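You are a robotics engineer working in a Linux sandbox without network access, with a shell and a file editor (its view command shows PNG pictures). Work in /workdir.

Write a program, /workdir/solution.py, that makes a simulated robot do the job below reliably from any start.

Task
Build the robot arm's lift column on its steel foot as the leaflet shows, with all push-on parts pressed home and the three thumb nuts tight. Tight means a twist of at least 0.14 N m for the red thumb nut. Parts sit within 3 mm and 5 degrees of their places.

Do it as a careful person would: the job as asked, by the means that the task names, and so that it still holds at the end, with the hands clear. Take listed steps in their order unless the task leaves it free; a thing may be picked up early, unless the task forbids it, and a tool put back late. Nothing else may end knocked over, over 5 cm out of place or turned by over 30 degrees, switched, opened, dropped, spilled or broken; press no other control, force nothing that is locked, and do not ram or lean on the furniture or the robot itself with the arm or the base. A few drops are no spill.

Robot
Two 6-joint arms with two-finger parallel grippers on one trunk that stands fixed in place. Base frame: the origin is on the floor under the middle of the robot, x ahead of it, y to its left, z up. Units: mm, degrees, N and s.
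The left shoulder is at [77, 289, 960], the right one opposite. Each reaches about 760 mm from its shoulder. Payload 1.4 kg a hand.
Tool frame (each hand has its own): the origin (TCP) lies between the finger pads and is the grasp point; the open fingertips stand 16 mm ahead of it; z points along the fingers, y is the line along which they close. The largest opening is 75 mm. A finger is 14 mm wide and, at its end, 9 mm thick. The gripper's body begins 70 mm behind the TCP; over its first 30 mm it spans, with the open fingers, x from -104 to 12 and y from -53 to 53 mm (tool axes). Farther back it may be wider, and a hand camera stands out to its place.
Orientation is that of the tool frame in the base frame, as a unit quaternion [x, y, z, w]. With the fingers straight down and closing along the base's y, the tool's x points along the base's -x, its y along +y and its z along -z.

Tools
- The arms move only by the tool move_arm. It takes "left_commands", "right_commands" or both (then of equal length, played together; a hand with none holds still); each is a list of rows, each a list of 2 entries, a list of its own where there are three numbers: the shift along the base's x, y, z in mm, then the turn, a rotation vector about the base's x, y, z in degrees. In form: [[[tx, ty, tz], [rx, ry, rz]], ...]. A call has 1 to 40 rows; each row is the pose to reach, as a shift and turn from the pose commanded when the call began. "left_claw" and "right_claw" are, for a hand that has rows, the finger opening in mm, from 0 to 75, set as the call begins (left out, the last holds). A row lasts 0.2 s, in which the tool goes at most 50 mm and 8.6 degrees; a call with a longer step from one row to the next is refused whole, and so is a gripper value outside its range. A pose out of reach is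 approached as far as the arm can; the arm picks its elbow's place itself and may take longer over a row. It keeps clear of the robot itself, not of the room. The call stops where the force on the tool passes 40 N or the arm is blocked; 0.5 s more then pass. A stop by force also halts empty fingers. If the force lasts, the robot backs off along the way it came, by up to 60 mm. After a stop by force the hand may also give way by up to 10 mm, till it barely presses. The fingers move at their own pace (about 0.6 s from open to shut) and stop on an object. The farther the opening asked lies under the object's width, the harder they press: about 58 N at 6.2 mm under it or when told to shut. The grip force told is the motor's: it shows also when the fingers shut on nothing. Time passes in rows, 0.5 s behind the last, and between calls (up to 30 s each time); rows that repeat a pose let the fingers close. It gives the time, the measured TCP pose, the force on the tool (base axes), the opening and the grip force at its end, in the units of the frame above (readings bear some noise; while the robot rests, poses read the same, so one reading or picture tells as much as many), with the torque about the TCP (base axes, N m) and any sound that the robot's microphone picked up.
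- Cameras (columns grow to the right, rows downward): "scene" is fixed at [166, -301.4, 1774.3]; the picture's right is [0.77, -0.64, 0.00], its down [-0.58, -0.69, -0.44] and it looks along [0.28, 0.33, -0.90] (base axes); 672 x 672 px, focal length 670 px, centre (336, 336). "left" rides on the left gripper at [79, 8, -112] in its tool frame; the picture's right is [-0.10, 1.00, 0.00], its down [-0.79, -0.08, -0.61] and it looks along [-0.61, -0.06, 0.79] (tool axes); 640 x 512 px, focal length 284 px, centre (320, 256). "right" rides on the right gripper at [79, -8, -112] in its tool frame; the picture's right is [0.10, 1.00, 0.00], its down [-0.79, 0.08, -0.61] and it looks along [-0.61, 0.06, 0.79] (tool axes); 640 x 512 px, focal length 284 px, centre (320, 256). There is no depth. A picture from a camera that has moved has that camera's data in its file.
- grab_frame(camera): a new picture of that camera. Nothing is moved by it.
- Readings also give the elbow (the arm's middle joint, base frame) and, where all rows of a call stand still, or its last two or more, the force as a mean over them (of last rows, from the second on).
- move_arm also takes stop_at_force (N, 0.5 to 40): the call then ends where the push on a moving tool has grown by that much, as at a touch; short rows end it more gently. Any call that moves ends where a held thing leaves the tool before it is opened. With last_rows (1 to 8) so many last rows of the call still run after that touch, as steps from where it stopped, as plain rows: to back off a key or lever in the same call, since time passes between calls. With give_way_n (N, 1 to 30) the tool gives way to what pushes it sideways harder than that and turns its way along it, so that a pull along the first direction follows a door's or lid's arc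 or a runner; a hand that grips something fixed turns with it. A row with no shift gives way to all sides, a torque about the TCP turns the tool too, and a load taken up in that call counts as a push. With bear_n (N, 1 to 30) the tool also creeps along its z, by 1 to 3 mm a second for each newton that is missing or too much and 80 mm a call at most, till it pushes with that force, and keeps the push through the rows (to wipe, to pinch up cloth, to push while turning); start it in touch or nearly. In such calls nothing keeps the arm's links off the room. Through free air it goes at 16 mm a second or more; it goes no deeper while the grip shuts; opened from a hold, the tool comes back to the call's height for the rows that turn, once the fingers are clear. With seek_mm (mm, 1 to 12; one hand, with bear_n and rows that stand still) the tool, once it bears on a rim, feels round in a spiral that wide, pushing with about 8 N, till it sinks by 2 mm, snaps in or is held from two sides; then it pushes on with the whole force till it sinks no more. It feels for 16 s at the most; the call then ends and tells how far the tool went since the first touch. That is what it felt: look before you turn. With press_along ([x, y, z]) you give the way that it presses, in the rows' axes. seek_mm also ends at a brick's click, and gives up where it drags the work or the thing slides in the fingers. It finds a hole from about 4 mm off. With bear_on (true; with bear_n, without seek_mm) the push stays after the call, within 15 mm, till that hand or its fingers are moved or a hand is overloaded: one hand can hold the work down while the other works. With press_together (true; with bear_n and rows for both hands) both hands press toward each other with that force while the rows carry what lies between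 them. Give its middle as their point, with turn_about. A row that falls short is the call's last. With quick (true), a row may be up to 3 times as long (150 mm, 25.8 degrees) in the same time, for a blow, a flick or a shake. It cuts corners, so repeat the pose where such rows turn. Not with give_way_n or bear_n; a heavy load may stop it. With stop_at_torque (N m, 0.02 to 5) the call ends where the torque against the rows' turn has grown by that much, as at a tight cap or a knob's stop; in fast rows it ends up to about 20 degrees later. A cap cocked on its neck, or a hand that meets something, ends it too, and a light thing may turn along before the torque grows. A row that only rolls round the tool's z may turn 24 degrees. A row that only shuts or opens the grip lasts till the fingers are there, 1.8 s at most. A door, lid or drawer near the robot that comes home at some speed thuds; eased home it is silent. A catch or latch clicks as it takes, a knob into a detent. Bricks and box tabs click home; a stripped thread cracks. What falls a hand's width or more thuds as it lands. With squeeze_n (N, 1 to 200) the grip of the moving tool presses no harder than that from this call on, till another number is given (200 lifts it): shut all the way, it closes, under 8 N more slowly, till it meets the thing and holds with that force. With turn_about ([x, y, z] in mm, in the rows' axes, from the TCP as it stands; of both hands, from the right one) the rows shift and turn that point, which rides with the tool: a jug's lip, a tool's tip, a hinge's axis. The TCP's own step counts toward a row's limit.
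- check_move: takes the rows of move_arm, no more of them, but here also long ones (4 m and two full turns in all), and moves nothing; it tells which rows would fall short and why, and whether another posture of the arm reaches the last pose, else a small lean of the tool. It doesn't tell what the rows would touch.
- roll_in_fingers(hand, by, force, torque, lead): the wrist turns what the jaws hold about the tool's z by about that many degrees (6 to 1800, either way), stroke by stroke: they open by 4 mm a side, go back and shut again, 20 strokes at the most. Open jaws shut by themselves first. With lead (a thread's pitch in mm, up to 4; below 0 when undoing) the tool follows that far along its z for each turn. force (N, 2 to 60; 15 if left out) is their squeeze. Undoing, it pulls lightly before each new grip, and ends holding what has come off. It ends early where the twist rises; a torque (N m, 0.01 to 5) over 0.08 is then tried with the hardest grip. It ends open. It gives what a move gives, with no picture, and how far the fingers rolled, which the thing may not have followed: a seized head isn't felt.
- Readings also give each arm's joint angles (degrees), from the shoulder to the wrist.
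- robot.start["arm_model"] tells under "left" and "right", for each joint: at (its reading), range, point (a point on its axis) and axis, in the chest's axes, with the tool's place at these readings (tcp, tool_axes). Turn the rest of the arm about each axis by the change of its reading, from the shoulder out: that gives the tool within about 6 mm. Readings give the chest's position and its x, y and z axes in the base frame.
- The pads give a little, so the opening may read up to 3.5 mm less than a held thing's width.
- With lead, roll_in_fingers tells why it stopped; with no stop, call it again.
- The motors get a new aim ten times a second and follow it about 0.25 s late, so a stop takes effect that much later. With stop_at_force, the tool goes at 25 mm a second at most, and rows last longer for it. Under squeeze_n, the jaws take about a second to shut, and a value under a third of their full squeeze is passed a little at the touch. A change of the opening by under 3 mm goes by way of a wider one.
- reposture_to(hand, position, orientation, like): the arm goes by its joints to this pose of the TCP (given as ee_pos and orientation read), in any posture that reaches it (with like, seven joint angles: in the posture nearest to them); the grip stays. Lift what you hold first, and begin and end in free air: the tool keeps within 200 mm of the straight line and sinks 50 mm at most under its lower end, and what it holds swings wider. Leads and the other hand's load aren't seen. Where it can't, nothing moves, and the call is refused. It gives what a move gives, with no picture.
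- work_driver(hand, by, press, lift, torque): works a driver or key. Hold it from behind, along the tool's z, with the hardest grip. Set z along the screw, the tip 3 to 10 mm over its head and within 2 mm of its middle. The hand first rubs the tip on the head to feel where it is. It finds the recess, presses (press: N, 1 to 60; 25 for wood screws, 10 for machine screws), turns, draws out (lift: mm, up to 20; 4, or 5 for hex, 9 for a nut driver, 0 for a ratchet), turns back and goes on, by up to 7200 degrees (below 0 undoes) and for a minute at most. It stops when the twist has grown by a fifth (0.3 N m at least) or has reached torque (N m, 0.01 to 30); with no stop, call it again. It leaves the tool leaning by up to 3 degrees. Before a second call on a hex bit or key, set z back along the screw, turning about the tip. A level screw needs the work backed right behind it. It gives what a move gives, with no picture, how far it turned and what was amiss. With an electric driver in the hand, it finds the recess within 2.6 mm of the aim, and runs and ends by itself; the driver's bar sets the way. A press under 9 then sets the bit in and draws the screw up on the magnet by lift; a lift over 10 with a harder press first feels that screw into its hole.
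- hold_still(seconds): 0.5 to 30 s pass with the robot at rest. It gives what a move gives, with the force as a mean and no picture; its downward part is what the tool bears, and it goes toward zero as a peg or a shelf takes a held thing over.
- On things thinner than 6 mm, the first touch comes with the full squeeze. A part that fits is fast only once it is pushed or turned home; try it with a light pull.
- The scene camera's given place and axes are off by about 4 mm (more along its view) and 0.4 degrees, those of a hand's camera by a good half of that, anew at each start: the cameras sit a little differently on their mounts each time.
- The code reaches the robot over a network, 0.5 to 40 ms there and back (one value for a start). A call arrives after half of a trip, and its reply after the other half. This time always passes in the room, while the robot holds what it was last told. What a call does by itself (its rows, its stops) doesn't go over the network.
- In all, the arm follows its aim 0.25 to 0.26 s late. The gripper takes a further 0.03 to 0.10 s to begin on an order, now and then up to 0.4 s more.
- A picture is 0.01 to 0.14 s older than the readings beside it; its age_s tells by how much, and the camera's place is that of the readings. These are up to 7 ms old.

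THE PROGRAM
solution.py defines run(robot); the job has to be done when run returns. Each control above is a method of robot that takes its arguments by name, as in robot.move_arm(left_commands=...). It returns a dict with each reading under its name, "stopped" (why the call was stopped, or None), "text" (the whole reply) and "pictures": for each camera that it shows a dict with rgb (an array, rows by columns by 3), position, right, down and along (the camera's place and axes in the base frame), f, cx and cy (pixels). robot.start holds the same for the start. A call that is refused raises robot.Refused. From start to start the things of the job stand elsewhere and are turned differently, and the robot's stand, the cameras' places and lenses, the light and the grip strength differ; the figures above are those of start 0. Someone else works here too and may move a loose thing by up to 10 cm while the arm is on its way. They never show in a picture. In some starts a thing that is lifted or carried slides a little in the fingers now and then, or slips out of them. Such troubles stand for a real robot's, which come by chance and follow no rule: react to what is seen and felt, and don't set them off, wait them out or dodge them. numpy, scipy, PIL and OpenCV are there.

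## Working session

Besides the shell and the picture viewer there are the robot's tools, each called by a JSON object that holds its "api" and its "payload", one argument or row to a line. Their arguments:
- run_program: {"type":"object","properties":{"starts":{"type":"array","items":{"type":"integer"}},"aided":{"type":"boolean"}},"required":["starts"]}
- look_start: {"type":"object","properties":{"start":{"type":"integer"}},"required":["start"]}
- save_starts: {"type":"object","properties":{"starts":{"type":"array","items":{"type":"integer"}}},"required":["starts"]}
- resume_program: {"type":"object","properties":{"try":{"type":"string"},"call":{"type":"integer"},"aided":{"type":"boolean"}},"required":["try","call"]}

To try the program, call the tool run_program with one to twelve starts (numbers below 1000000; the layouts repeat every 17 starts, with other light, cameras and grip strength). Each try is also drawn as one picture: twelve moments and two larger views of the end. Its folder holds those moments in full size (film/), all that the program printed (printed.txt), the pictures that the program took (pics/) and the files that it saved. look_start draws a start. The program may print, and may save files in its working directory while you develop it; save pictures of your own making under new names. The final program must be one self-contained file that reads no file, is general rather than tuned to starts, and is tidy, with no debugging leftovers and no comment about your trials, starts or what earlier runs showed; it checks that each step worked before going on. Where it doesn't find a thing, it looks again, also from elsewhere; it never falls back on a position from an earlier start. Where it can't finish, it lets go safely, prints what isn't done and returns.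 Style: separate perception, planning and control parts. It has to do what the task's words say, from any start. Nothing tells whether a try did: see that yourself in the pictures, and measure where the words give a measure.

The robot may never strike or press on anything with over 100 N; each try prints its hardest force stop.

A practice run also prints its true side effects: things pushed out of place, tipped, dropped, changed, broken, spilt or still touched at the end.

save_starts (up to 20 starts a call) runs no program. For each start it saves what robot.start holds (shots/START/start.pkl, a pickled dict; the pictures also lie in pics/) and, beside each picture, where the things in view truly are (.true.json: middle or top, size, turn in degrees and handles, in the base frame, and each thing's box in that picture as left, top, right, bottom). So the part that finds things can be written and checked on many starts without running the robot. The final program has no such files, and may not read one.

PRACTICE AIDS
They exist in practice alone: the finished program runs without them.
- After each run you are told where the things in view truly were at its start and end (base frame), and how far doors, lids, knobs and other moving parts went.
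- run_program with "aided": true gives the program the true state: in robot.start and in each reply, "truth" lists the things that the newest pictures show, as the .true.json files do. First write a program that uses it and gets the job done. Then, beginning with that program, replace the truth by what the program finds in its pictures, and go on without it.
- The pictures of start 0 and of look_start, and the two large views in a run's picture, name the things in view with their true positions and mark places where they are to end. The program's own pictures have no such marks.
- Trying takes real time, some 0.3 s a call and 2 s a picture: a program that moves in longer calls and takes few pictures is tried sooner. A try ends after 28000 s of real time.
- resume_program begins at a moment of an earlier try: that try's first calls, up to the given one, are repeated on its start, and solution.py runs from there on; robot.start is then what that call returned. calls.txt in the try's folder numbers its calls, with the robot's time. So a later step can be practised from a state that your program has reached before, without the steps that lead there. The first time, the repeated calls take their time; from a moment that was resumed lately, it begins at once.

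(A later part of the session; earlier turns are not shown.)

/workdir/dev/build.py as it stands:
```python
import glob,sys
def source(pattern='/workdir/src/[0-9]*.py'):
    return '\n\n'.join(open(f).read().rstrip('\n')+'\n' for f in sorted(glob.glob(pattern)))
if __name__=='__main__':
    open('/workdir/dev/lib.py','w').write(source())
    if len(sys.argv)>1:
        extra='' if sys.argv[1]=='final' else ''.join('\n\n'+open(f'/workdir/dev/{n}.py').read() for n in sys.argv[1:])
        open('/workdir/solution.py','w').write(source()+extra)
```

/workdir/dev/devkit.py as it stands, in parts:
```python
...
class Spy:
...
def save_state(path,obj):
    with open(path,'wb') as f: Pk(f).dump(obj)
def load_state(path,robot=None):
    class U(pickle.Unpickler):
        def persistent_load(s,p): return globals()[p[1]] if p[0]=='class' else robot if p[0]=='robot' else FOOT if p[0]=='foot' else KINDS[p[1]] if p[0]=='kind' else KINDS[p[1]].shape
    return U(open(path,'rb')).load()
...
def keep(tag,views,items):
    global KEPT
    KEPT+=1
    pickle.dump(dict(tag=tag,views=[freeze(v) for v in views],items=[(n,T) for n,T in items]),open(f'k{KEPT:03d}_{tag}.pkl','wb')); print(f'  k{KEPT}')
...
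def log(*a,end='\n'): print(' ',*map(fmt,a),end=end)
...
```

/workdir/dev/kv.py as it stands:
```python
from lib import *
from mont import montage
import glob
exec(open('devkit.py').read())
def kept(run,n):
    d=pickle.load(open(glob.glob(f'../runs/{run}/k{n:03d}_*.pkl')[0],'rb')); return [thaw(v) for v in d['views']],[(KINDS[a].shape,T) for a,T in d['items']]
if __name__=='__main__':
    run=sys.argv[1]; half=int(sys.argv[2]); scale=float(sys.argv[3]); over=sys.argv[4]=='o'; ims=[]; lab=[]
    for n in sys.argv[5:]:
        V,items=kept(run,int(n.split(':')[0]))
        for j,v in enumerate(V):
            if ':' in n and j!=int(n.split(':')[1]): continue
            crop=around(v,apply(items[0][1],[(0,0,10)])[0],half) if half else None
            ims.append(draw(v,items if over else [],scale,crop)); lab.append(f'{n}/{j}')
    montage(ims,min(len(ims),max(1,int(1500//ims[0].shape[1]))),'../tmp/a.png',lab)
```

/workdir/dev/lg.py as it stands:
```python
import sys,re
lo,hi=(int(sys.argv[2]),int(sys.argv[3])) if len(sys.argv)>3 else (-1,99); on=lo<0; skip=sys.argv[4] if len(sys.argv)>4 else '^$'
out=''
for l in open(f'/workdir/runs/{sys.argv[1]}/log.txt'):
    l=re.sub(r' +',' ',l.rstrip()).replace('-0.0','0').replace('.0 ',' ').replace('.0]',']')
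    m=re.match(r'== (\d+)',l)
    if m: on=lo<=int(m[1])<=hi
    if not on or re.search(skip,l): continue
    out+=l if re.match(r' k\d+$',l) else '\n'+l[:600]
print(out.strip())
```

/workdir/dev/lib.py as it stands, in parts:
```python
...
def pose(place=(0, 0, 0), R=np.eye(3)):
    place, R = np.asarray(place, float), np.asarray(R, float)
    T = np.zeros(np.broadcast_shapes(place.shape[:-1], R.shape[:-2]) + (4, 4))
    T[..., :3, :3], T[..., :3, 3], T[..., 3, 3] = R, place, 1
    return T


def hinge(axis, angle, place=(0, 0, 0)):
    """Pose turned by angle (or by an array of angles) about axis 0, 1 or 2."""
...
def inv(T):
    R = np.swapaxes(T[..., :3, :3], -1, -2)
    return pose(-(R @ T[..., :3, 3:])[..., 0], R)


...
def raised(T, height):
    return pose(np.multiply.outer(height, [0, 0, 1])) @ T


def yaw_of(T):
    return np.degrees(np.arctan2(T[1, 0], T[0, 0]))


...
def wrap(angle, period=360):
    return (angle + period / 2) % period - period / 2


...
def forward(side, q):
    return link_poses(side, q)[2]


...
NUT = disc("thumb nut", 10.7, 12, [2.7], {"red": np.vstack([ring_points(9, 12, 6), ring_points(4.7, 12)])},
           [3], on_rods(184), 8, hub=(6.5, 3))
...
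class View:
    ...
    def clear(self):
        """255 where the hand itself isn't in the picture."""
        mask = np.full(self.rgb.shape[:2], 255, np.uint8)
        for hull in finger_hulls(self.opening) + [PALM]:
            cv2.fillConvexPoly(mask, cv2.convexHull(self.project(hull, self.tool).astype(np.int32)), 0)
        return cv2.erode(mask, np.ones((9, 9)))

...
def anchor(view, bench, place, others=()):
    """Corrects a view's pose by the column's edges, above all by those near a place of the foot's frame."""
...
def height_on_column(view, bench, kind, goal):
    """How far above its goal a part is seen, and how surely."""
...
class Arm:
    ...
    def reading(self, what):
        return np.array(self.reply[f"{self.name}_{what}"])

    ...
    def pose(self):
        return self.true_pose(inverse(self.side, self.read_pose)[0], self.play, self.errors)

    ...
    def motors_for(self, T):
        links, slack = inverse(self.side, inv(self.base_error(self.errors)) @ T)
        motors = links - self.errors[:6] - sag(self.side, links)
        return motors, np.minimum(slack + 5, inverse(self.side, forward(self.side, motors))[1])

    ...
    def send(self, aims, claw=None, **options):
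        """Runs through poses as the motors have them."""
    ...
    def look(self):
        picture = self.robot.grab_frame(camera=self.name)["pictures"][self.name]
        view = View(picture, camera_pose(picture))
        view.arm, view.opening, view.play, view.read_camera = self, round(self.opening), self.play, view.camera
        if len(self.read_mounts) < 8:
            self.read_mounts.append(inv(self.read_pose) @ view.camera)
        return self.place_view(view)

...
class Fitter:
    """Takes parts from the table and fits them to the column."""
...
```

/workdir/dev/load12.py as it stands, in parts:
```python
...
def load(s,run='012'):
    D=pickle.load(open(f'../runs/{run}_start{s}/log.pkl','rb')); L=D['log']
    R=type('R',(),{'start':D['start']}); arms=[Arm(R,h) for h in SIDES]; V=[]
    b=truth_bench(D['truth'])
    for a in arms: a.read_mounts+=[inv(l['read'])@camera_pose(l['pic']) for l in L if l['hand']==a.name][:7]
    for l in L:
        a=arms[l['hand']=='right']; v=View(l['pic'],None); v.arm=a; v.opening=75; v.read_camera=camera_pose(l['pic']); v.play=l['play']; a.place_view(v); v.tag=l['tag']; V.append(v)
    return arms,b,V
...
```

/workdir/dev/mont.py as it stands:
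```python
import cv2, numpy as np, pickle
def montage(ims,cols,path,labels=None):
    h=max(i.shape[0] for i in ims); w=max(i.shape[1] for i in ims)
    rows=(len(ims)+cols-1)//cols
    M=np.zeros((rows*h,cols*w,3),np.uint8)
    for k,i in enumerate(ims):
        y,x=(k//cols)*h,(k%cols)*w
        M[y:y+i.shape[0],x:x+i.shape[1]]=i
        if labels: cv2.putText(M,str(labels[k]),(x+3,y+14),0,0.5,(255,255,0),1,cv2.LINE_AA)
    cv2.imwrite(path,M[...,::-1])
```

View /workdir/tmp/b.png

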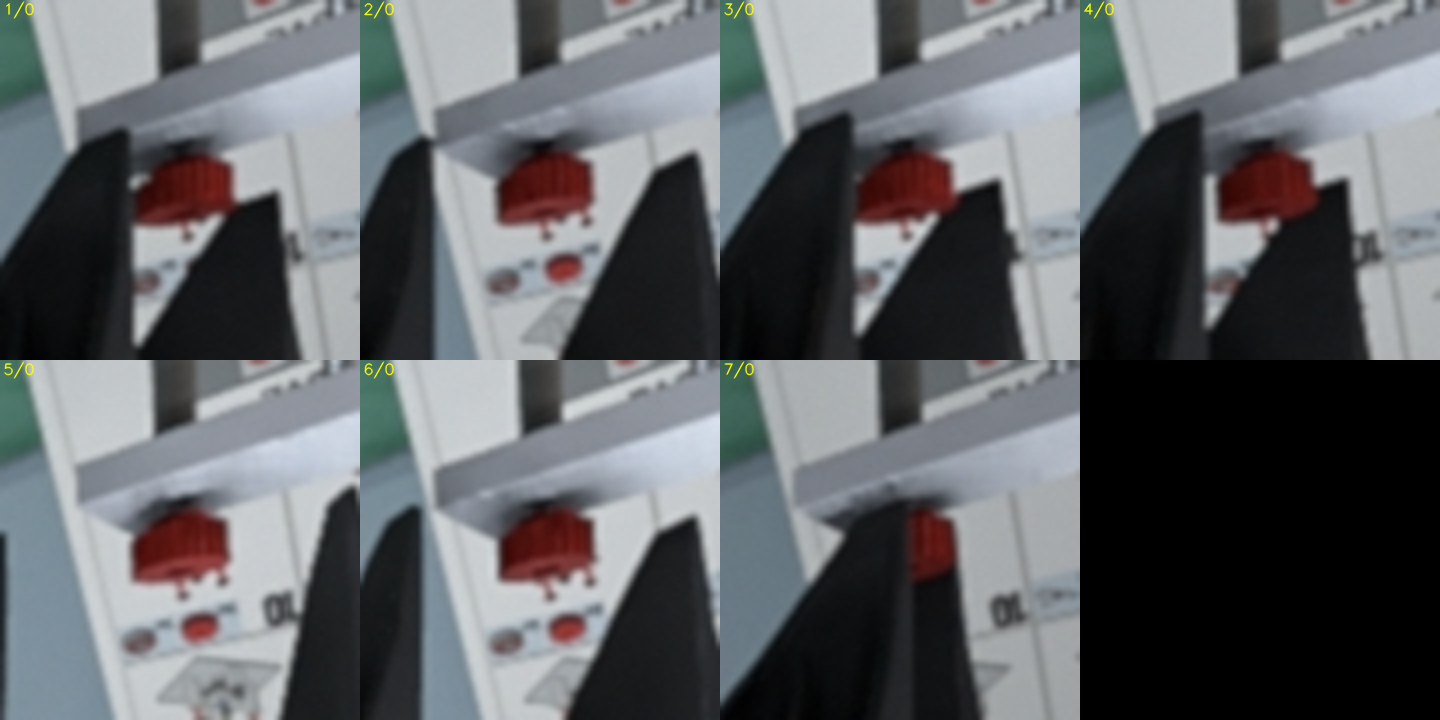

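View /workdir/tmp/a.png

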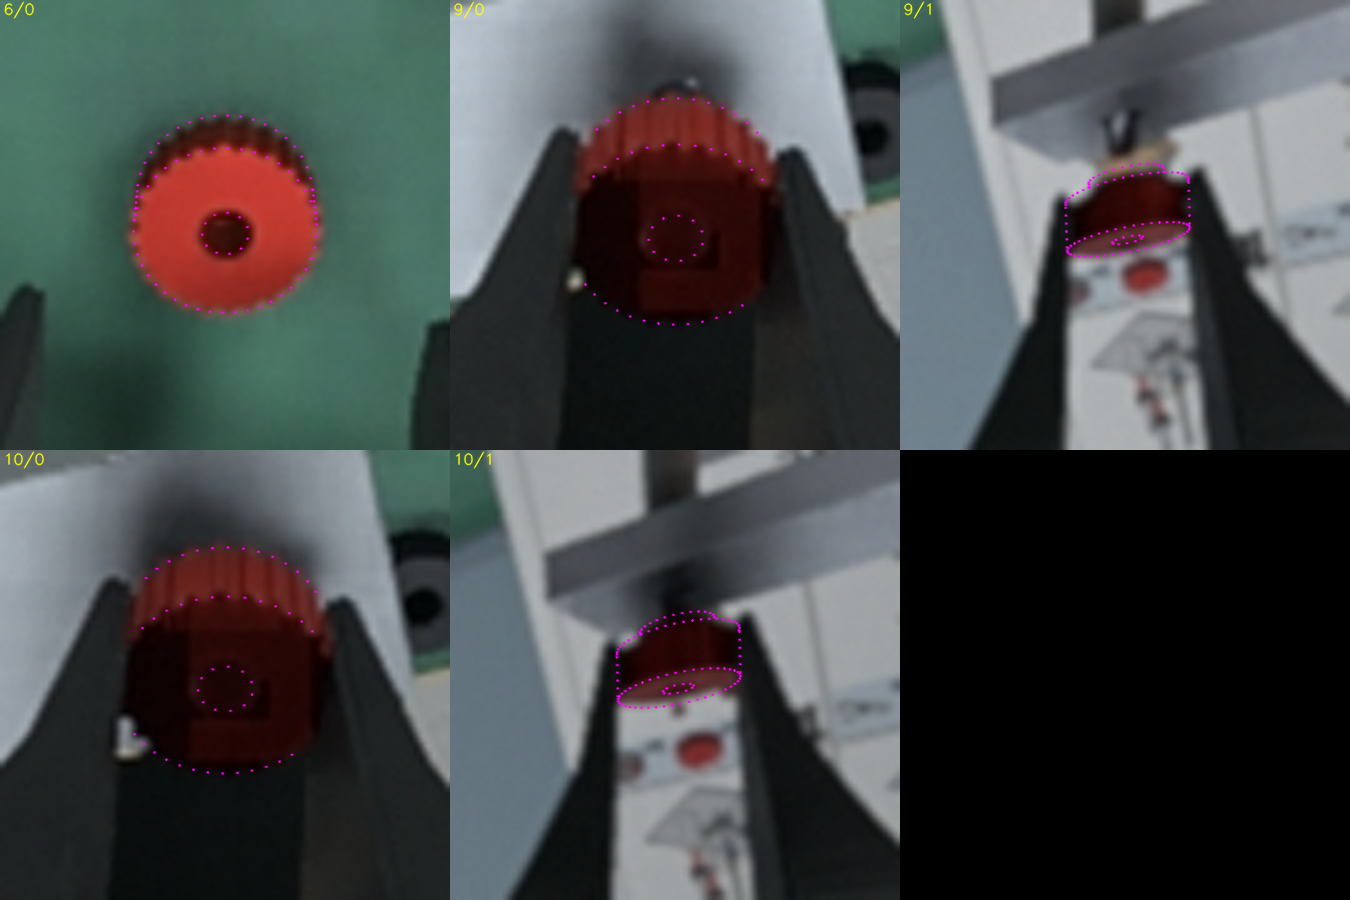

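```bash
cd /workdir/dev; cat > exp12.py <<'E'
def run(robot):
    import os,glob
    sys.stdout=open('log.txt','w',buffering=1); robot=Spy(robot); st=os.getcwd().split('start')[-1]
    S,robot.n,arm,watcher,plan,span,T,h=load_state(glob.glob(f'/workdir/runs/022_start{st}/nut*.pkl')[0],robot); b=S.bench; F=Fitter(S.hands,S)
    goal=plan.goal; hold=inv(goal)@T; span=min(span,200)-10
    def height():
        v=watcher.look(); anchor(v,b,(inv(b.foot)@goal)[:3,3],[(NUT.shape,goal,3)]); keep('nut',[v],[(NUT.name,goal)]); return height_on_column(v,b,NUT,goal)
    def arc(a,c,z0,z1,wait,step=8):
        n=int(abs(a-c)/step)+1; s=np.r_[np.zeros(wait),np.arange(1,n+1)/n]
        return forward(arm.side,arm.motors_for(raised(goal@hinge(2,a+s*(c-a))@hold,z0+s*(z1-z0)))[0])
    z=5.0
    for i in range(14):
        cut=arm.send(arc(0,-span,z,z-span/360,4),0,squeeze_n=15,stop_at_torque=0.1)
        P=inv(goal)@arm.pose@inv(hold); a=wrap(yaw_of(P)+span/2)-span/2
        log(i,robot.clock,'at',a,P[:3,3],'F',arm.reading('contact_force'),'M',str(arm.reading('wrist_torque')),'w',arm.opening,arm.reading('gripper_force'),str(cut)[:90],*arm.sounds); arm.sounds.clear()
        arm.send(arc(a,0,z,z,2),31)
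        P=inv(goal)@arm.pose@inv(hold); H=height(); log('   back',robot.clock,P[:3,3],'M',str(arm.reading('wrist_torque')),'height',H)
        z=min(z,H[0]) if H[1]>0.5 else z
        if cut and a>-25 and z<2: break
    save_state('nutend.pkl',(S,robot.n,arm,watcher,plan,span,T,z)); log('call',robot.n)
E
python build.py devkit exp12
```

```text
(no output)
```

{"api": "resume_program", "payload": {
  "try": "022_start4",
  "call": 105,
  "aided": true
}}

```text
start 4: the program ran to its end; ended at 405 s after 63 calls; force stops 0; side effects: none; picture: runs/024_start4/film.png
truly, at the start (base frame, mm): column foot middle [352.0, -32.0, 838.0], turned -92.0 degrees; stepper motor middle [478.0, 51.0, 772.0], turned -91.0 degrees; orange carriage middle [309.0, 162.0, 751.0], turned 0.0 degrees; blue micro servo middle [480.0, -203.0, 758.0], turned 62.0 degrees; white top plate middle [504.0, 264.0, 749.0], turned -3.0 degrees; red-sealed ball bearing middle [400.0, -248.0, 746.0], turned -107.0 degrees; black bump stop middle [233.0, -108.0, 750.0], turned 153.0 degrees; flanged rod bearing middle [288.0, -195.0, 760.0], turned 48.0 degrees; black bump stop middle [236.0, -6.0, 750.0], turned 148.0 degrees; flanged rod bearing middle [275.0, -269.0, 760.0], turned -90.0 degrees; black bump stop middle [515.0, -284.0, 750.0], turned 51.0 degrees; flanged rod bearing middle [225.0, -337.0, 760.0], turned 154.0 degrees; blue shaft coupler middle [428.0, -346.0, 754.0], turned 44.0 degrees; threaded spindle middle [493.0, -95.0, 815.0], turned -90.0 degrees; limit switch module middle [571.0, -327.0, 755.0], turned -72.0 degrees; yellow pinion middle [312.0, -328.0, 749.0], turned 165.0 degrees
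truly, at the end (base frame, mm): column foot middle [352.0, -33.0, 838.0], turned -92.0 degrees; stepper motor middle [478.0, 51.0, 772.0], turned -91.0 degrees; orange carriage middle [309.0, 162.0, 751.0], turned 0.0 degrees; blue micro servo middle [480.0, -203.0, 758.0], turned 62.0 degrees; white top plate middle [376.0, -34.0, 924.0], turned -92.0 degrees; red-sealed ball bearing middle [400.0, -248.0, 746.0], turned -107.0 degrees; black bump stop middle [233.0, -108.0, 750.0], turned 153.0 degrees; flanged rod bearing middle [288.0, -195.0, 760.0], turned 48.0 degrees; black bump stop middle [236.0, -6.0, 750.0], turned 148.0 degrees; flanged rod bearing middle [275.0, -269.0, 760.0], turned -90.0 degrees; black bump stop middle [515.0, -284.0, 750.0], turned 51.0 degrees; flanged rod bearing middle [225.0, -337.0, 760.0], turned 154.0 degrees; blue shaft coupler middle [428.0, -346.0, 754.0], turned 44.0 degrees; threaded spindle middle [493.0, -95.0, 815.0], turned -90.0 degrees; limit switch module middle [571.0, -327.0, 755.0], turned -72.0 degrees; yellow pinion middle [312.0, -328.0, 749.0], turned 165.0 degrees
```

```bash
cd /workdir/dev; python lg.py 024_start4
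```

```text
0 226.4 at -189.5 [-1.4 1 5] F [4.5 2.2 3.2] M [01 0.06 0.06] w 20.5 [16.9] None k1
 back 232.7 [-0.5 0 5] M [ 0.01 02 04] height (5.1,0.72)
 1 241.8 at -189.4 [-1 0.8 4.9] F [1.8 0.7 0.2] M [ 0.04 02 0.06] w 20.5 [13.9] None k2
 back 248.1 [-1 0.5 4.9] M [03 0.01 0.01] height (4.7,0.69)
 2 257.9 at -189.6 [-0.4 0.7 4.5] F [-2 -1.1 0.7] M [01 07 0.04] w 20.5 [14] None k3
 back 264.3 [-1.1 -0.9 5] M [ 0. 02 02] height (4.2,0.76)
 3 273.1 at -189.7 [-0.6 0.6 4.2] F [0.7 0.8 1.9] M [ 0.05 03 0.05] w 20.6 [11.5] None k4
 back 279.4 [-1.2 0.5 4.6] M [03 0.02 03] height (3.6,0.75)
 4 288.2 at -189.5 [-0.3 0.8 4.3] F [3.4 2.5 2.5] M [08 02 0. ] w 20.5 [12.4] None k5
 back 294.5 [-1.2 -0.6 3.7] M [ 0. 0.04 02] height (3.2,0.78)
 5 303.1 at -189.5 [-1.3 0.9 3.3] F [-1.2 -0.6 -0.1] M [ 0.11 04 0.03] w 20.6 [11.3] None k6
 back 309.4 [-0.4 -0.2 3.8] M [ 0.08 0.05 02] height (2.6,0.78)
 6 318.5 at -189.6 [-0.6 0.8 3.3] F [1.9 1.7 0.9] M [ 0.02 05 0.04] w 20.6 [11] None k7
 back 324.8 [-1.2 0.4 3] M [ 0.01 04 03] height (1.94,0.77)
 7 333.4 at -189.6 [-0.3 0.8 3] F [4.8 2.3 0.8] M [-0.13 0.05 0.02] w 20.5 [10.8] None k8
 back 339.7 [-1 0.7 2.5] M [ 0. 0. 02] height (1.52,0.83)
 8 348.2 at -189.7 [-0.5 0.6 2.1] F [4.1 2.5 2.3] M [0.03 0.12 0.05] w 20.6 [11] None k9
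 back 354.5 [-0.8 -0.1 2] M [ 0.04 01 05] height (0.95,0.82)
 9 363.6 at -189.8 [-0.7 0.9 1.6] F [3.1 1.8 1.3] M [03 0.03 0.05] w 20.6 [11.3] None k10
 back 369.9 [-0.8 0.1 1.6] M [ 0.05 0.03 01] height (0.55,0.84)
 10 378.7 at -189.5 [-0.6 0.8 1.3] F [2.7 1.6 3.2] M [ 0.06 -0.1 0.05] w 20.5 [10.6] None k11
 back 385 [-0.5 0.1 1.7] M [ 0.02 01 04] height (-0.17,0.78)
 11 393.9 at -189.1 [-0.4 1 1] F [2.1 0.9 -0.1] M [ 0.03 02 0.09] w 20.4 [10.6] None k12
 back 400.2 [-1.2 -0.3 1.1] M [01 0.03 04] height (-0.49,0.83)
 12 403.3 at -11.9 [-1.7 1.4 1.4] F [1.7 2.4 2.2] M [ 0. 0.02 06] w 20.6 [10.9] stopped in row 8 (right hand): the torque grew by the amount asked; the commanded pose is k13
 back 404.6 [-0.1 -0.2 -0.8] M [09 0.01 0. ] height (-0.67,0.78)
 call 168
```

```bash
cd /workdir/dev; sed -i "s/.replace('-0.0','0')/.replace('-0.0 ','0 ').replace('-0.0]','0]')/" lg.py; cat > exp12.py <<'E'
def run(robot):
    import os,glob
    sys.stdout=open('log.txt','w',buffering=1); robot=Spy(robot); st=os.getcwd().split('start')[-1]
    S,robot.n,arm,watcher,plan,span,T,h=load_state(glob.glob(f'/workdir/runs/022_start{st}/nut*.pkl')[0],robot); b=S.bench; F=Fitter(S.hands,S)
    goal=plan.goal; hold=inv(goal)@T; span=min(span,200)-10
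    def height():
        v=watcher.look(); anchor(v,b,(inv(b.foot)@goal)[:3,3],[(NUT.shape,goal,3)]); keep('nut',[v],[(NUT.name,goal)]); return height_on_column(v,b,NUT,goal)
    def arc(a,c,z0,z1,wait,step=14,tail=0):
        n=int(abs(a-c)/step)+1; s=np.r_[np.zeros(wait),np.arange(1,n+1)/n,np.ones(tail)]
        return forward(arm.side,arm.motors_for(raised(goal@hinge(2,a+s*(c-a))@hold,z0+s*(z1-z0)))[0])
    def where():
        P=inv(goal)@arm.pose@inv(hold); return wrap(yaw_of(P)+span/2)-span/2,P[:3,3]
    z=5.5
    for i in range(20):
        cut=arm.send(arc(0,-span,z,z-span/360,3),0,squeeze_n=15,stop_at_torque=0.1,quick=True)
        a,p=where(); z+=a/360
        log(i,robot.clock,'at',a,p,'F',arm.reading('contact_force'),'M',str(arm.reading('wrist_torque')),'w',arm.opening,arm.reading('gripper_force'),str(cut)[:70],*arm.sounds); arm.sounds.clear()
        arm.send(arc(a,0,z,z,2),31,quick=True)
        log('   back',robot.clock,where()[1],'z',z,*(height() if i%4==0 or cut else ()))
        if cut and z<1.5: break
    for squeeze in (15,30,58):
        arm.send(arc(0,0,z,z,5),0,squeeze_n=squeeze); log('squeeze',squeeze,arm.reading('gripper_force'),arm.reading('wrist_torque')[2])
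        for a in range(0,-min(int(span),120),-10):
            cut=arm.send(arc(a,a-10,z,z,0,5)); log(f'{a-10}:{where()[0]-a+10:.1f}',arm.reading('wrist_torque')[2],*arm.sounds,*([cut] if cut else []),end=';'); arm.sounds.clear()
        log(''); arm.send(arc(a-10,0,z,z,2),31,quick=True); log(height())
E
python build.py devkit exp12
```

```text
(no output)
```

{"api": "resume_program", "payload": {
  "try": "022_start10",
  "call": 98,
  "aided": true
}}

```text
start 10: the program ran to its end; ended at 388 s after 89 calls; force stops 0; side effects: lift top is still touched; lift nut is still touched; picture: runs/025_start10/film.png
truly, at the start (base frame, mm): column foot middle [348.0, 10.0, 838.0], turned -90.0 degrees; stepper motor middle [481.0, 181.0, 772.0], turned -96.0 degrees; orange carriage middle [300.0, 227.0, 751.0], turned -79.0 degrees; blue micro servo middle [468.0, 68.0, 758.0], turned 80.0 degrees; white top plate middle [570.0, 306.0, 749.0], turned 4.0 degrees; red-sealed ball bearing middle [516.0, -95.0, 746.0], turned 104.0 degrees; black bump stop middle [422.0, 180.0, 750.0], turned -178.0 degrees; flanged rod bearing middle [429.0, -126.0, 760.0], turned 47.0 degrees; black bump stop middle [364.0, -120.0, 750.0], turned 176.0 degrees; flanged rod bearing middle [408.0, -196.0, 760.0], turned 87.0 degrees; black bump stop middle [518.0, -296.0, 750.0], turned 144.0 degrees; flanged rod bearing middle [280.0, -229.0, 760.0], turned -116.0 degrees; blue shaft coupler middle [310.0, -154.0, 754.0], turned 158.0 degrees; threaded spindle middle [493.0, -45.0, 815.0], turned -90.0 degrees; limit switch module middle [474.0, -203.0, 755.0], turned -8.0 degrees; yellow pinion middle [239.0, -73.0, 749.0], turned 36.0 degrees
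truly, at the end (base frame, mm): column foot middle [349.0, 9.0, 838.0], turned -91.0 degrees; stepper motor middle [481.0, 181.0, 772.0], turned -96.0 degrees; orange carriage middle [300.0, 227.0, 751.0], turned -79.0 degrees; blue micro servo middle [468.0, 68.0, 758.0], turned 80.0 degrees; white top plate middle [372.0, 8.0, 924.0], turned -90.0 degrees; red-sealed ball bearing middle [516.0, -95.0, 746.0], turned 104.0 degrees; black bump stop middle [422.0, 180.0, 750.0], turned -178.0 degrees; flanged rod bearing middle [429.0, -126.0, 760.0], turned 47.0 degrees; black bump stop middle [364.0, -120.0, 750.0], turned 176.0 degrees; flanged rod bearing middle [408.0, -196.0, 760.0], turned 87.0 degrees; black bump stop middle [518.0, -296.0, 750.0], turned 144.0 degrees; flanged rod bearing middle [280.0, -229.0, 760.0], turned -116.0 degrees; blue shaft coupler middle [310.0, -154.0, 754.0], turned 158.0 degrees; threaded spindle middle [493.0, -45.0, 815.0], turned -90.0 degrees; limit switch module middle [474.0, -203.0, 755.0], turned -8.0 degrees; yellow pinion middle [239.0, -73.0, 749.0], turned 36.0 degrees
```

```bash
cd /workdir/dev; python lg.py 025_start10
```

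```text
0 192.3 at -123.5 [-0.1 2.7 6.2] F [2.1 4.1 3.7] M [0.02 0.1 0. ] w 20.3 [17.6] stopped in row 14 (right hand): the torque grew by the amount asked; t k1
 back 195 [-1.2 0.6 4.5] z 5.2 6 0.62
 1 200.8 at -124.9 [-0.7 1.8 3.9] F [2.1 1.7 2.5] M [ 0.02 0.03 -0.05] w 21.1 [11.2] stopped in row 14 (right hand): the torque grew by the amount asked; t k2
 back 203.6 [-0.9 -0.2 5.3] z 4.8 5.5 0.63
 2 209.6 at -126.9 [-1.2 1 3.6] F [-0.3 -0.2 3] M [-0.05 -0.02 -0.05] w 20.5 [8.3] stopped in row 14 (right hand): the torque grew by the amount asked; t k3
 back 212.7 [-1.7 0.4 5.1] z 4.5 5.2 0.51
 3 218.7 at -131 [-1.2 1.7 4.4] F [2.2 2.6 1.8] M [-0.07 0.05 0. ] w 21.4 [13.4] stopped in row 14 (right hand): the torque grew by the amount asked; t k4
 back 221.6 [-0.9 0.8 4.2] z 4.1 4.6 0.65
 4 227.4 at -132.9 [-1.8 1.1 3.8] F [2.1 2.4 3.3] M [-0.02 0.04 -0.06] w 20.5 [15.5] stopped in row 14 (right hand): the torque grew by the amount asked; t k5
 back 230.4 [-0.8 0.2 4.4] z 3.7 4.1 0.56
 5 236.6 at -134.5 [-1.7 0.9 2.2] F [2.3 2.7 1.8] M [-0.03 0.03 -0.02] w 21.3 [9.4] stopped in row 14 (right hand): the torque grew by the amount asked; t k6
 back 239.6 [-0.2 0.3 4.2] z 3.4 3.8 0.68
 6 245.8 at -136.6 [-1.8 1 2.9] F [3.3 3.3 3.2] M [ 0.01 0.05 -0.03] w 21.4 [12.1] stopped in row 14 (right hand): the torque grew by the amount asked; t k7
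 back 248.8 [-0.7 0.4 2.9] z 3 3.6 0.65
 7 254.9 at -138 [-2.4 0.2 2.6] F [2.7 1.5 2] M [0.05 0.05 0. ] w 20.4 [15] stopped in row 14 (right hand): the torque grew by the amount asked; t k8
 back 257.9 [0.2 0 2.4] z 2.6 3.1 0.62
 8 263.8 at -138.9 [-1.8 0.7 1.6] F [2.6 2.7 3.2] M [-0.08 0.08 0.02] w 20.8 [15.2] stopped in row 14 (right hand): the torque grew by the amount asked; t k9
 back 266.7 [-0.2 0 2.5] z 2.2 2.6 0.60
 9 272.6 at -139.6 [-1.3 1.1 1.8] F [-0.1 -1.2 0.9] M [-0.08 0.08 0.02] w 20.6 [12.6] stopped in row 14 (right hand): the torque grew by the amount asked; t k10
 back 275.5 [0.6 -0.5 2.2] z 1.81 2.2 0.62
 10 281.6 at -139.7 [-1.9 0.3 1.4] F [-0.9 -3.6 0.2] M [0.19 0.03 0.22] w 20.8 [12] None
 back 284.6 [-1 -0.2 1.6] z 1.43
 11 289.5 at -139.8 [-1 1.2 0.8] F [-5.4 -6 0.2] M [ 0.14 -0.15 0.15] w 21.3 [15] None
 back 292.8 [-1.9 -0.4 1] z 1.04
 12 297.7 at -139.9 [-1.2 1.2 0.4] F [5.4 4.5 1.6] M [-0.09 0.1 0.02] w 21.3 [13.7] None k11
 back 301 [-0.8 0.2 0.8] z 0.65 1.04 0.65
 13 306.8 at -139.7 [-1.3 0.8 -0.4] F [-4.5 -6.1 0.2] M [0.09 0.01 0.08] w 21.4 [10] None
 back 310.1 [-0.4 -0.1 -0.8] z 0.26
 14 316.5 at -139.6 [-1 1.4 -1.2] F [-4.2 -4.7 -0.3] M [ 0.01 -0.02 0.04] w 20.5 [16.2] None
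 back 319.8 [-0.8 0.7 0.2] z -0.13
 15 325.4 at -139.7 [-1.6 0.9 -0.2] F [0.1 -0.7 0.8] M [ 0.1 -0.05 0.06] w 20.7 [14.5] stopped in row 14 (right hand): the torque grew by the amount asked; t k12
 back 328.4 [-0.6 -0.4 -0.1] z -0.51 -0.18 0.70
 squeeze 15 [9.7] -0.02
 -10:0.4 0.09; -20:0.2 0.02; -30:0.1 0.09; -40:0.2 0.02; -50:0.9 0.16; -60:0.6 0.20; -70:0.7 0.09; -80:0.1 0.04; -90:0.8 0.11; -100:0.9 0.11; -110:0.7 0.12; -120:-0.1 0.05; k13
 (-0.26,0.68)
 squeeze 30 [28.9] -0.02
 -10:0.5 0.08; -20:0.7 0.17; -30:1.8 0.25; -40:1.4 0.22; -50:0.6 0.16; -60:0.5 0.05; -70:2 0.41; -80:1 0.24; -90:0.8 0.10; -100:1 0.13; -110:1.6 0.33; -120:1.2 0.19; k14
 (-0.25,0.68)
 squeeze 58 [58] 0.05
 -10:2.2 0.35; -20:1.8 0.38; -30:0.4 0.14; -40:1.6 0.13; -50:2.9 0.50; -60:2.6 0.45; -70:0.7 0.16; -80:1.7 0.32; -90:1.3 -0.07 stopped in row 3 (right hand): the held thing left the tool; the commanded pose is now the measured one; -100:-0.3 0.02; -110:-0.3 0.06; -120:-0.3 0.11; k15
 (-0.22,0.83)
```

```bash
cd /workdir/dev; python lg.py 022_start1 7 20 'vantage|hold|bear [0-9]' | sed 's/^ anchor.*held/ held/' | cut -c1-170 | head -90
```

```text
== 7 carriage (0, 0, 91) call 343 t 588.6 cpu 130
 plan True left merit 27.1 tilt 16 grip (0,-50,2.5) 30 drop 45 heading 3.1
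 pick fit 0.86 [0.2 0.5 0 0] k45
 shut c350 F [-1 -0.3 -0.1] w 28.8 snap
 held 0.79 [-0.5 -1.4 0.8 -0.2 -0.2 0.9] k46
 off [-1 -3.8 7.2 -1 0.2 0.7]
 held 0.75 [-0.2 -0.5 0.5 0.2 -0.1 0.1] k47
 off [0.1 0.4 1.3 0.3 -0.1 0.1]
 114:115.5 [2.2 -1.4] 1.50; 107:110.6 [7.3 -5.1] 1.70; m107:109.9 [7.3 -2.8] 4.7; m106:110 [7.2 -2.3] 4.9; m107:109.9 [8.3 -2.5] 4.3; m106:109.5 [7.8 -1.5] 2.3; m106:108.
 held 0.75 [0.9 0.7 3 3.9 -0.4 -0.9] k48
 off [4.5 12.3 110.8 6.9 -0.8 -0.9] truth (([4.6 10.8],[194 229],-1,7))
 seen at (62.5,0.44) truth (([5 -2.3],[126 220],0,32)) k49
== 8 rod bearing (0, 58, 93) call 391 t 699.1 cpu 145
 plan True right merit 27.6 tilt -21 grip (0,0,22) 18.6 drop 0 heading -74.9
 pick fit 0.80 [-1.4 -0.4 -0.5 0] k50
 shut c399 F [-2.4 -0.2 1.2] w 27.3
 MISSING
 plan True right merit 27.6 tilt -21 grip (0,0,22) 18.6 drop 0 heading -74.9
 pick fit 0.81 [-1.5 -0.3 -0.1 0] k51
 shut c411 F [2.5 0 -0.1] w 17.2
 held 0.51 [4.4 -0.3 1.4 0 -6.7 0] k52
 off [16.2 -3.1 6.4 -0.9 -9.4 -0.1]
 held 0.53 [0 0 1.1 0.4 -0.4 0] k53
 off [-0.2 0.8 0.7 0.7 -0.1 0]
 95:98.4 [1.9 1.9] 5.6; m95:97.3 [2.5 1.7] 4.0; m94:96.9 [2.8 1.7] 5.7; m93:94.2 [4.2 2.7] 3.2; 86:91.4 [3 3.7] 8.4; m88:91.5 [3.3 3.7] 7.1; m88:91.4 [2.5 3.5] 8.0; m88:9
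 held 0.47 [-0.5 0.2 -3.7 0 1.5 0] k54
 off [-5.6 4.3 87.4 0.5 3.2 -0.3] truth (([13.6 53.4],[181 221],-31,6))
 seen at (59.7,0.44) truth () k55
== 9 rod bearing (58, 0, 93) call 455 t 822 cpu 164
 plan True right merit 28.7 tilt 32 grip (0,0,22) 18.6 drop 0 heading 33.1
 pick fit 0.72 [0.8 -0.6 -0.2 0] k56
 shut c462 F [-1.3 0 2] w 17.8 thud
 held 0.56 [2.4 0.2 -1.4 0.1 3.8 0] k57
 off [2.7 -0.5 7.3 0 4.1 0]
 held 0.56 [-3.5 -0.4 0.9 0.1 2 0] k58
 off [-2.7 -0.1 1.6 0 1.8 0]
 held 0.57 [0 -0.1 0.1 0.2 -0.8 0] k59
 off [-1.4 0.8 -0.7 0.3 -0.5 0]
 held 0.55 [-0.3 0.1 -0.1 0.2 1.1 0] k60
 off [-0.2 0.4 -0.2 0.4 1.3 0]
 95:98.2 [0.9 1.4] 7.6; m95:97.8 [1.3 1.6] 6.5; m94:96.9 [0.5 3.1] 2.3; m93:96.6 [1.5 3.5] 4.0; m93:95.6 [1.5 4] 2.7; m92:96 [1.2 4.9] 3.3; m92:96 [0.7 4.7] 2.8; m92:95.6
 held 0.50 [-0.2 -0.1 -0.1 -0.1 -0.3 0] k61
 off [5.2 2.6 92.9 0.7 -1.4 0.6] truth (([58.7 -13.5],[185 225],124,7))
 seen at (-2.7,0.37) truth (([53.8 -6.5],[179 233],77,45)) k62
== 10 rod bearing (-58, 0, 93) call 511 t 913.7 cpu 172
 plan True left merit 28 tilt 39 grip (0,0,22) 18.6 drop 0 heading -26.9
 pick fit 0.59 [0.2 -2.3 -0.5 0] k63
 shut c519 F [-2 4.9 1.6] w 17.4
 held 0.62 [-0.9 0 1.2 0.4 1.4 0] k64
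 off [-1.9 -0.5 10.6 0.5 1.3 0]
 held 0.61 [0.1 0.3 0.5 0.3 -1.5 0] k65
 off [0.5 0.5 1.2 0.4 -1.7 0]
 held 0.59 [-0.3 -0.1 -0.2 0 0.9 0] k66
 off [0.2 -0.4 -0.5 0 0.7 0]
 95:98.7 [2 -1.9] 1.00; m95:98.1 [2.3 -2.9] -1.00; m95:98 [1 -3.5] 1.60; m94:98.6 [2.5 -2.8] 1.80; m95:98.1 [2.4 -2.5] 0.90; m95:96.2 [-0.1 -1.7] 2.5; 88:89.1 [-0.9 -1.9]
 held 0.69 [1.3 -0.3 -0.2 0 -1.2 0] k67
 off [7.1 -3.1 83.8 -0.5 -2 0.4] truth (([-44.6 -0.3],[176 214],129,2))
 seen at (96.7,0.33) truth () k68
== 11 servo (0, -52, 99) call 570 t 1010 cpu 179
 plan True right merit 29.4 tilt 32 grip (0,0,13) 23 drop 0 heading 3.1
 pick fit 0.85 [0.4 0.2 0.3 -0.7] k69
 shut c577 F [0.2 -0.5 0] w 21.4 thud
 held 0.68 [0.5 -1 1.1 2.5 0 -0.1] k70
 off [0.1 6.8 25.8 5.6 -0.5 0.4]
 held 0.83 [-0.1 -1.5 0.6 -4.3 0.1 1.2] k71
 off [-5.5 5.8 34.4 0.3 0.9 2.7]
 held 0.79 [-0.1 -0.4 0.2 0.1 0.2 0] k72
 off [-7.6 5.3 34.1 3.7 1 2.3]
 held 0.75 [-0.1 0 0 -0.2 0.2 0.5] k73
 off [-9.3 4.9 33.8 3.6 1.5 2.5]
 6:48.2 [2 10.4] 13.4; m45:48 [3.3 9.4] 16.5; m44:47.6 [2.4 9.1] 18.5; m44:47.6 [3.2 8.8] 18.1; m44:47.6 [3.9 9.6] 17.8; m44:47.6 [3.4 10.4] 19.2; m44:47.6 [2.7 10.3] 15.
 held 0.78 [-0.1 0.1 -0.1 -0.9 0.1 0.7] k74
 off [-5.5 7.2 52.1 0 1.8 0] truth (([-4.5 -55.1],[151 184],171,3))
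 seen at (-6.8,0.24) truth () k75
== 12 pinion (0, -52, 126) call 630 t 1130.5 cpu 191
 plan True right merit 31.3 tilt -5 grip (0,0,4) 23.4 drop 0 heading 129.1
ERR Trouble('the right arm was stopped: stopped in row 12 (right hand): the force on the tool passed its limit at 69 N (the readings are from after the stop); the command
```

```bash
cd /workdir/dev; python - <<'E'
import json,glob,collections
d=collections.defaultdict(set)
for f in glob.glob('../shots/*/pics/*.true.json'):
    for t in json.load(open(f))['things']:
        d[t['name']].add((tuple(t.get('size',())),tuple(t['foot_top_z'])))
for k,v in d.items(): print(k,list(v)[:3])
E
python kv.py 022_start6 45 5.3 o 23 26 28 41; cp ../tmp/a.png ../tmp/b.png; python kv.py 022_start10 130 2.8 o 1 4
```

```text
column foot [((170.0, 150.0, 192.0), (742.0, 934.0))]
stepper motor [((42.0, 49.0, 60.0), (742.0, 802.0))]
orange carriage [((152.0, 138.0, 18.0), (742.0, 760.0))]
blue micro servo [((23.0, 12.0, 32.0), (742.0, 774.0))]
white top plate [((152.0, 94.0, 14.0), (742.0, 756.0))]
red-sealed ball bearing [((24.0, 23.0, 8.0), (742.0, 750.0))]
black bump stop [((28.0, 27.0, 16.0), (742.0, 758.0))]
flanged rod bearing [((30.0, 29.0, 36.0), (742.0, 778.0))]
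blue shaft coupler [((19.0, 19.0, 25.0), (742.0, 767.0))]
threaded spindle [((22.0, 22.0, 139.0), (746.0, 885.0))]
limit switch module [((24.0, 15.0, 26.0), (742.0, 768.0))]
yellow pinion [((24.0, 24.0, 14.0), (737.0, 759.0)), ((24.0, 24.0, 14.0), (738.0, 758.0)), ((24.0, 24.0, 14.0), (742.0, 755.0))]
purple hand wheel [((30.0, 30.0, 20.0), (742.0, 762.0))]
```

```bash
cd /workdir; wc -l src/* dev/*.py | tail -80; cat dev/build.py
```

```text
   143 src/30_kit.py
   198 src/40_view.py
   253 src/43_find.py
    32 src/48_bench.py
    41 src/49_sight.py
   133 src/50_terrain.py
   133 src/55_grasps.py
    54 src/58_vantage.py
   156 src/70_arm.py
    51 src/75_hands.py
   137 src/80_survey.py
   161 src/85_fitter.py
    29 dev/armfit.py
    40 dev/base0.py
     8 dev/build.py
    24 dev/cal2.py
    28 dev/calib.py
    90 dev/devkit.py
    49 dev/dims.py
    53 dev/dims2.py
    56 dev/dry.py
     0 dev/dry_more.py
   133 dev/eng.py
    19 dev/exp1.py
    13 dev/exp10.py
    63 dev/exp11.py
    25 dev/exp12.py
    28 dev/exp2.py
    90 dev/exp3.py
    29 dev/exp4.py
    32 dev/exp5.py
    16 dev/exp6.py
    22 dev/exp7.py
    17 dev/exp8.py
    18 dev/exp9.py
    21 dev/fing.py
    45 dev/fing2.py
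    57 dev/footfit.py
    40 dev/gripm.py
    31 dev/init_foot.py
    26 dev/kin0.py
    47 dev/kin1.py
    15 dev/kv.py
    10 dev/lg.py
  1866 dev/lib.py
    15 dev/load12.py
    46 dev/load6.py
    10 dev/mont.py
    30 dev/parts0.py
    53 dev/parts1.py
     9 dev/show_leaf.py
    19 dev/t0.py
    15 dev/t1.py
     9 dev/t10.py
    14 dev/t11.py
    10 dev/t12.py
     7 dev/t13.py
    24 dev/t14.py
    11 dev/t15.py
    23 dev/t16.py
    20 dev/t17.py
     6 dev/t18.py
     9 dev/t19.py
    13 dev/t2.py
    14 dev/t20.py
    16 dev/t21.py
    27 dev/t22.py
     9 dev/t23.py
    17 dev/t24.py
    15 dev/t25.py
    24 dev/t26.py
     9 dev/t27.py
    25 dev/t3.py
    34 dev/t4.py
    25 dev/t5.py
     7 dev/t6.py
    18 dev/t7.py
    19 dev/t8.py
    16 dev/t9.py
  5496 total
import glob,sys
def source(pattern='/workdir/src/[0-9]*.py'):
    return '\n\n'.join(open(f).read().rstrip('\n')+'\n' for f in sorted(glob.glob(pattern)))
if __name__=='__main__':
    open('/workdir/dev/lib.py','w').write(source())
    if len(sys.argv)>1:
        extra='' if sys.argv[1]=='final' else ''.join('\n\n'+open(f'/workdir/dev/{n}.py').read() for n in sys.argv[1:])
        open('/workdir/solution.py','w').write(source()+extra)
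```

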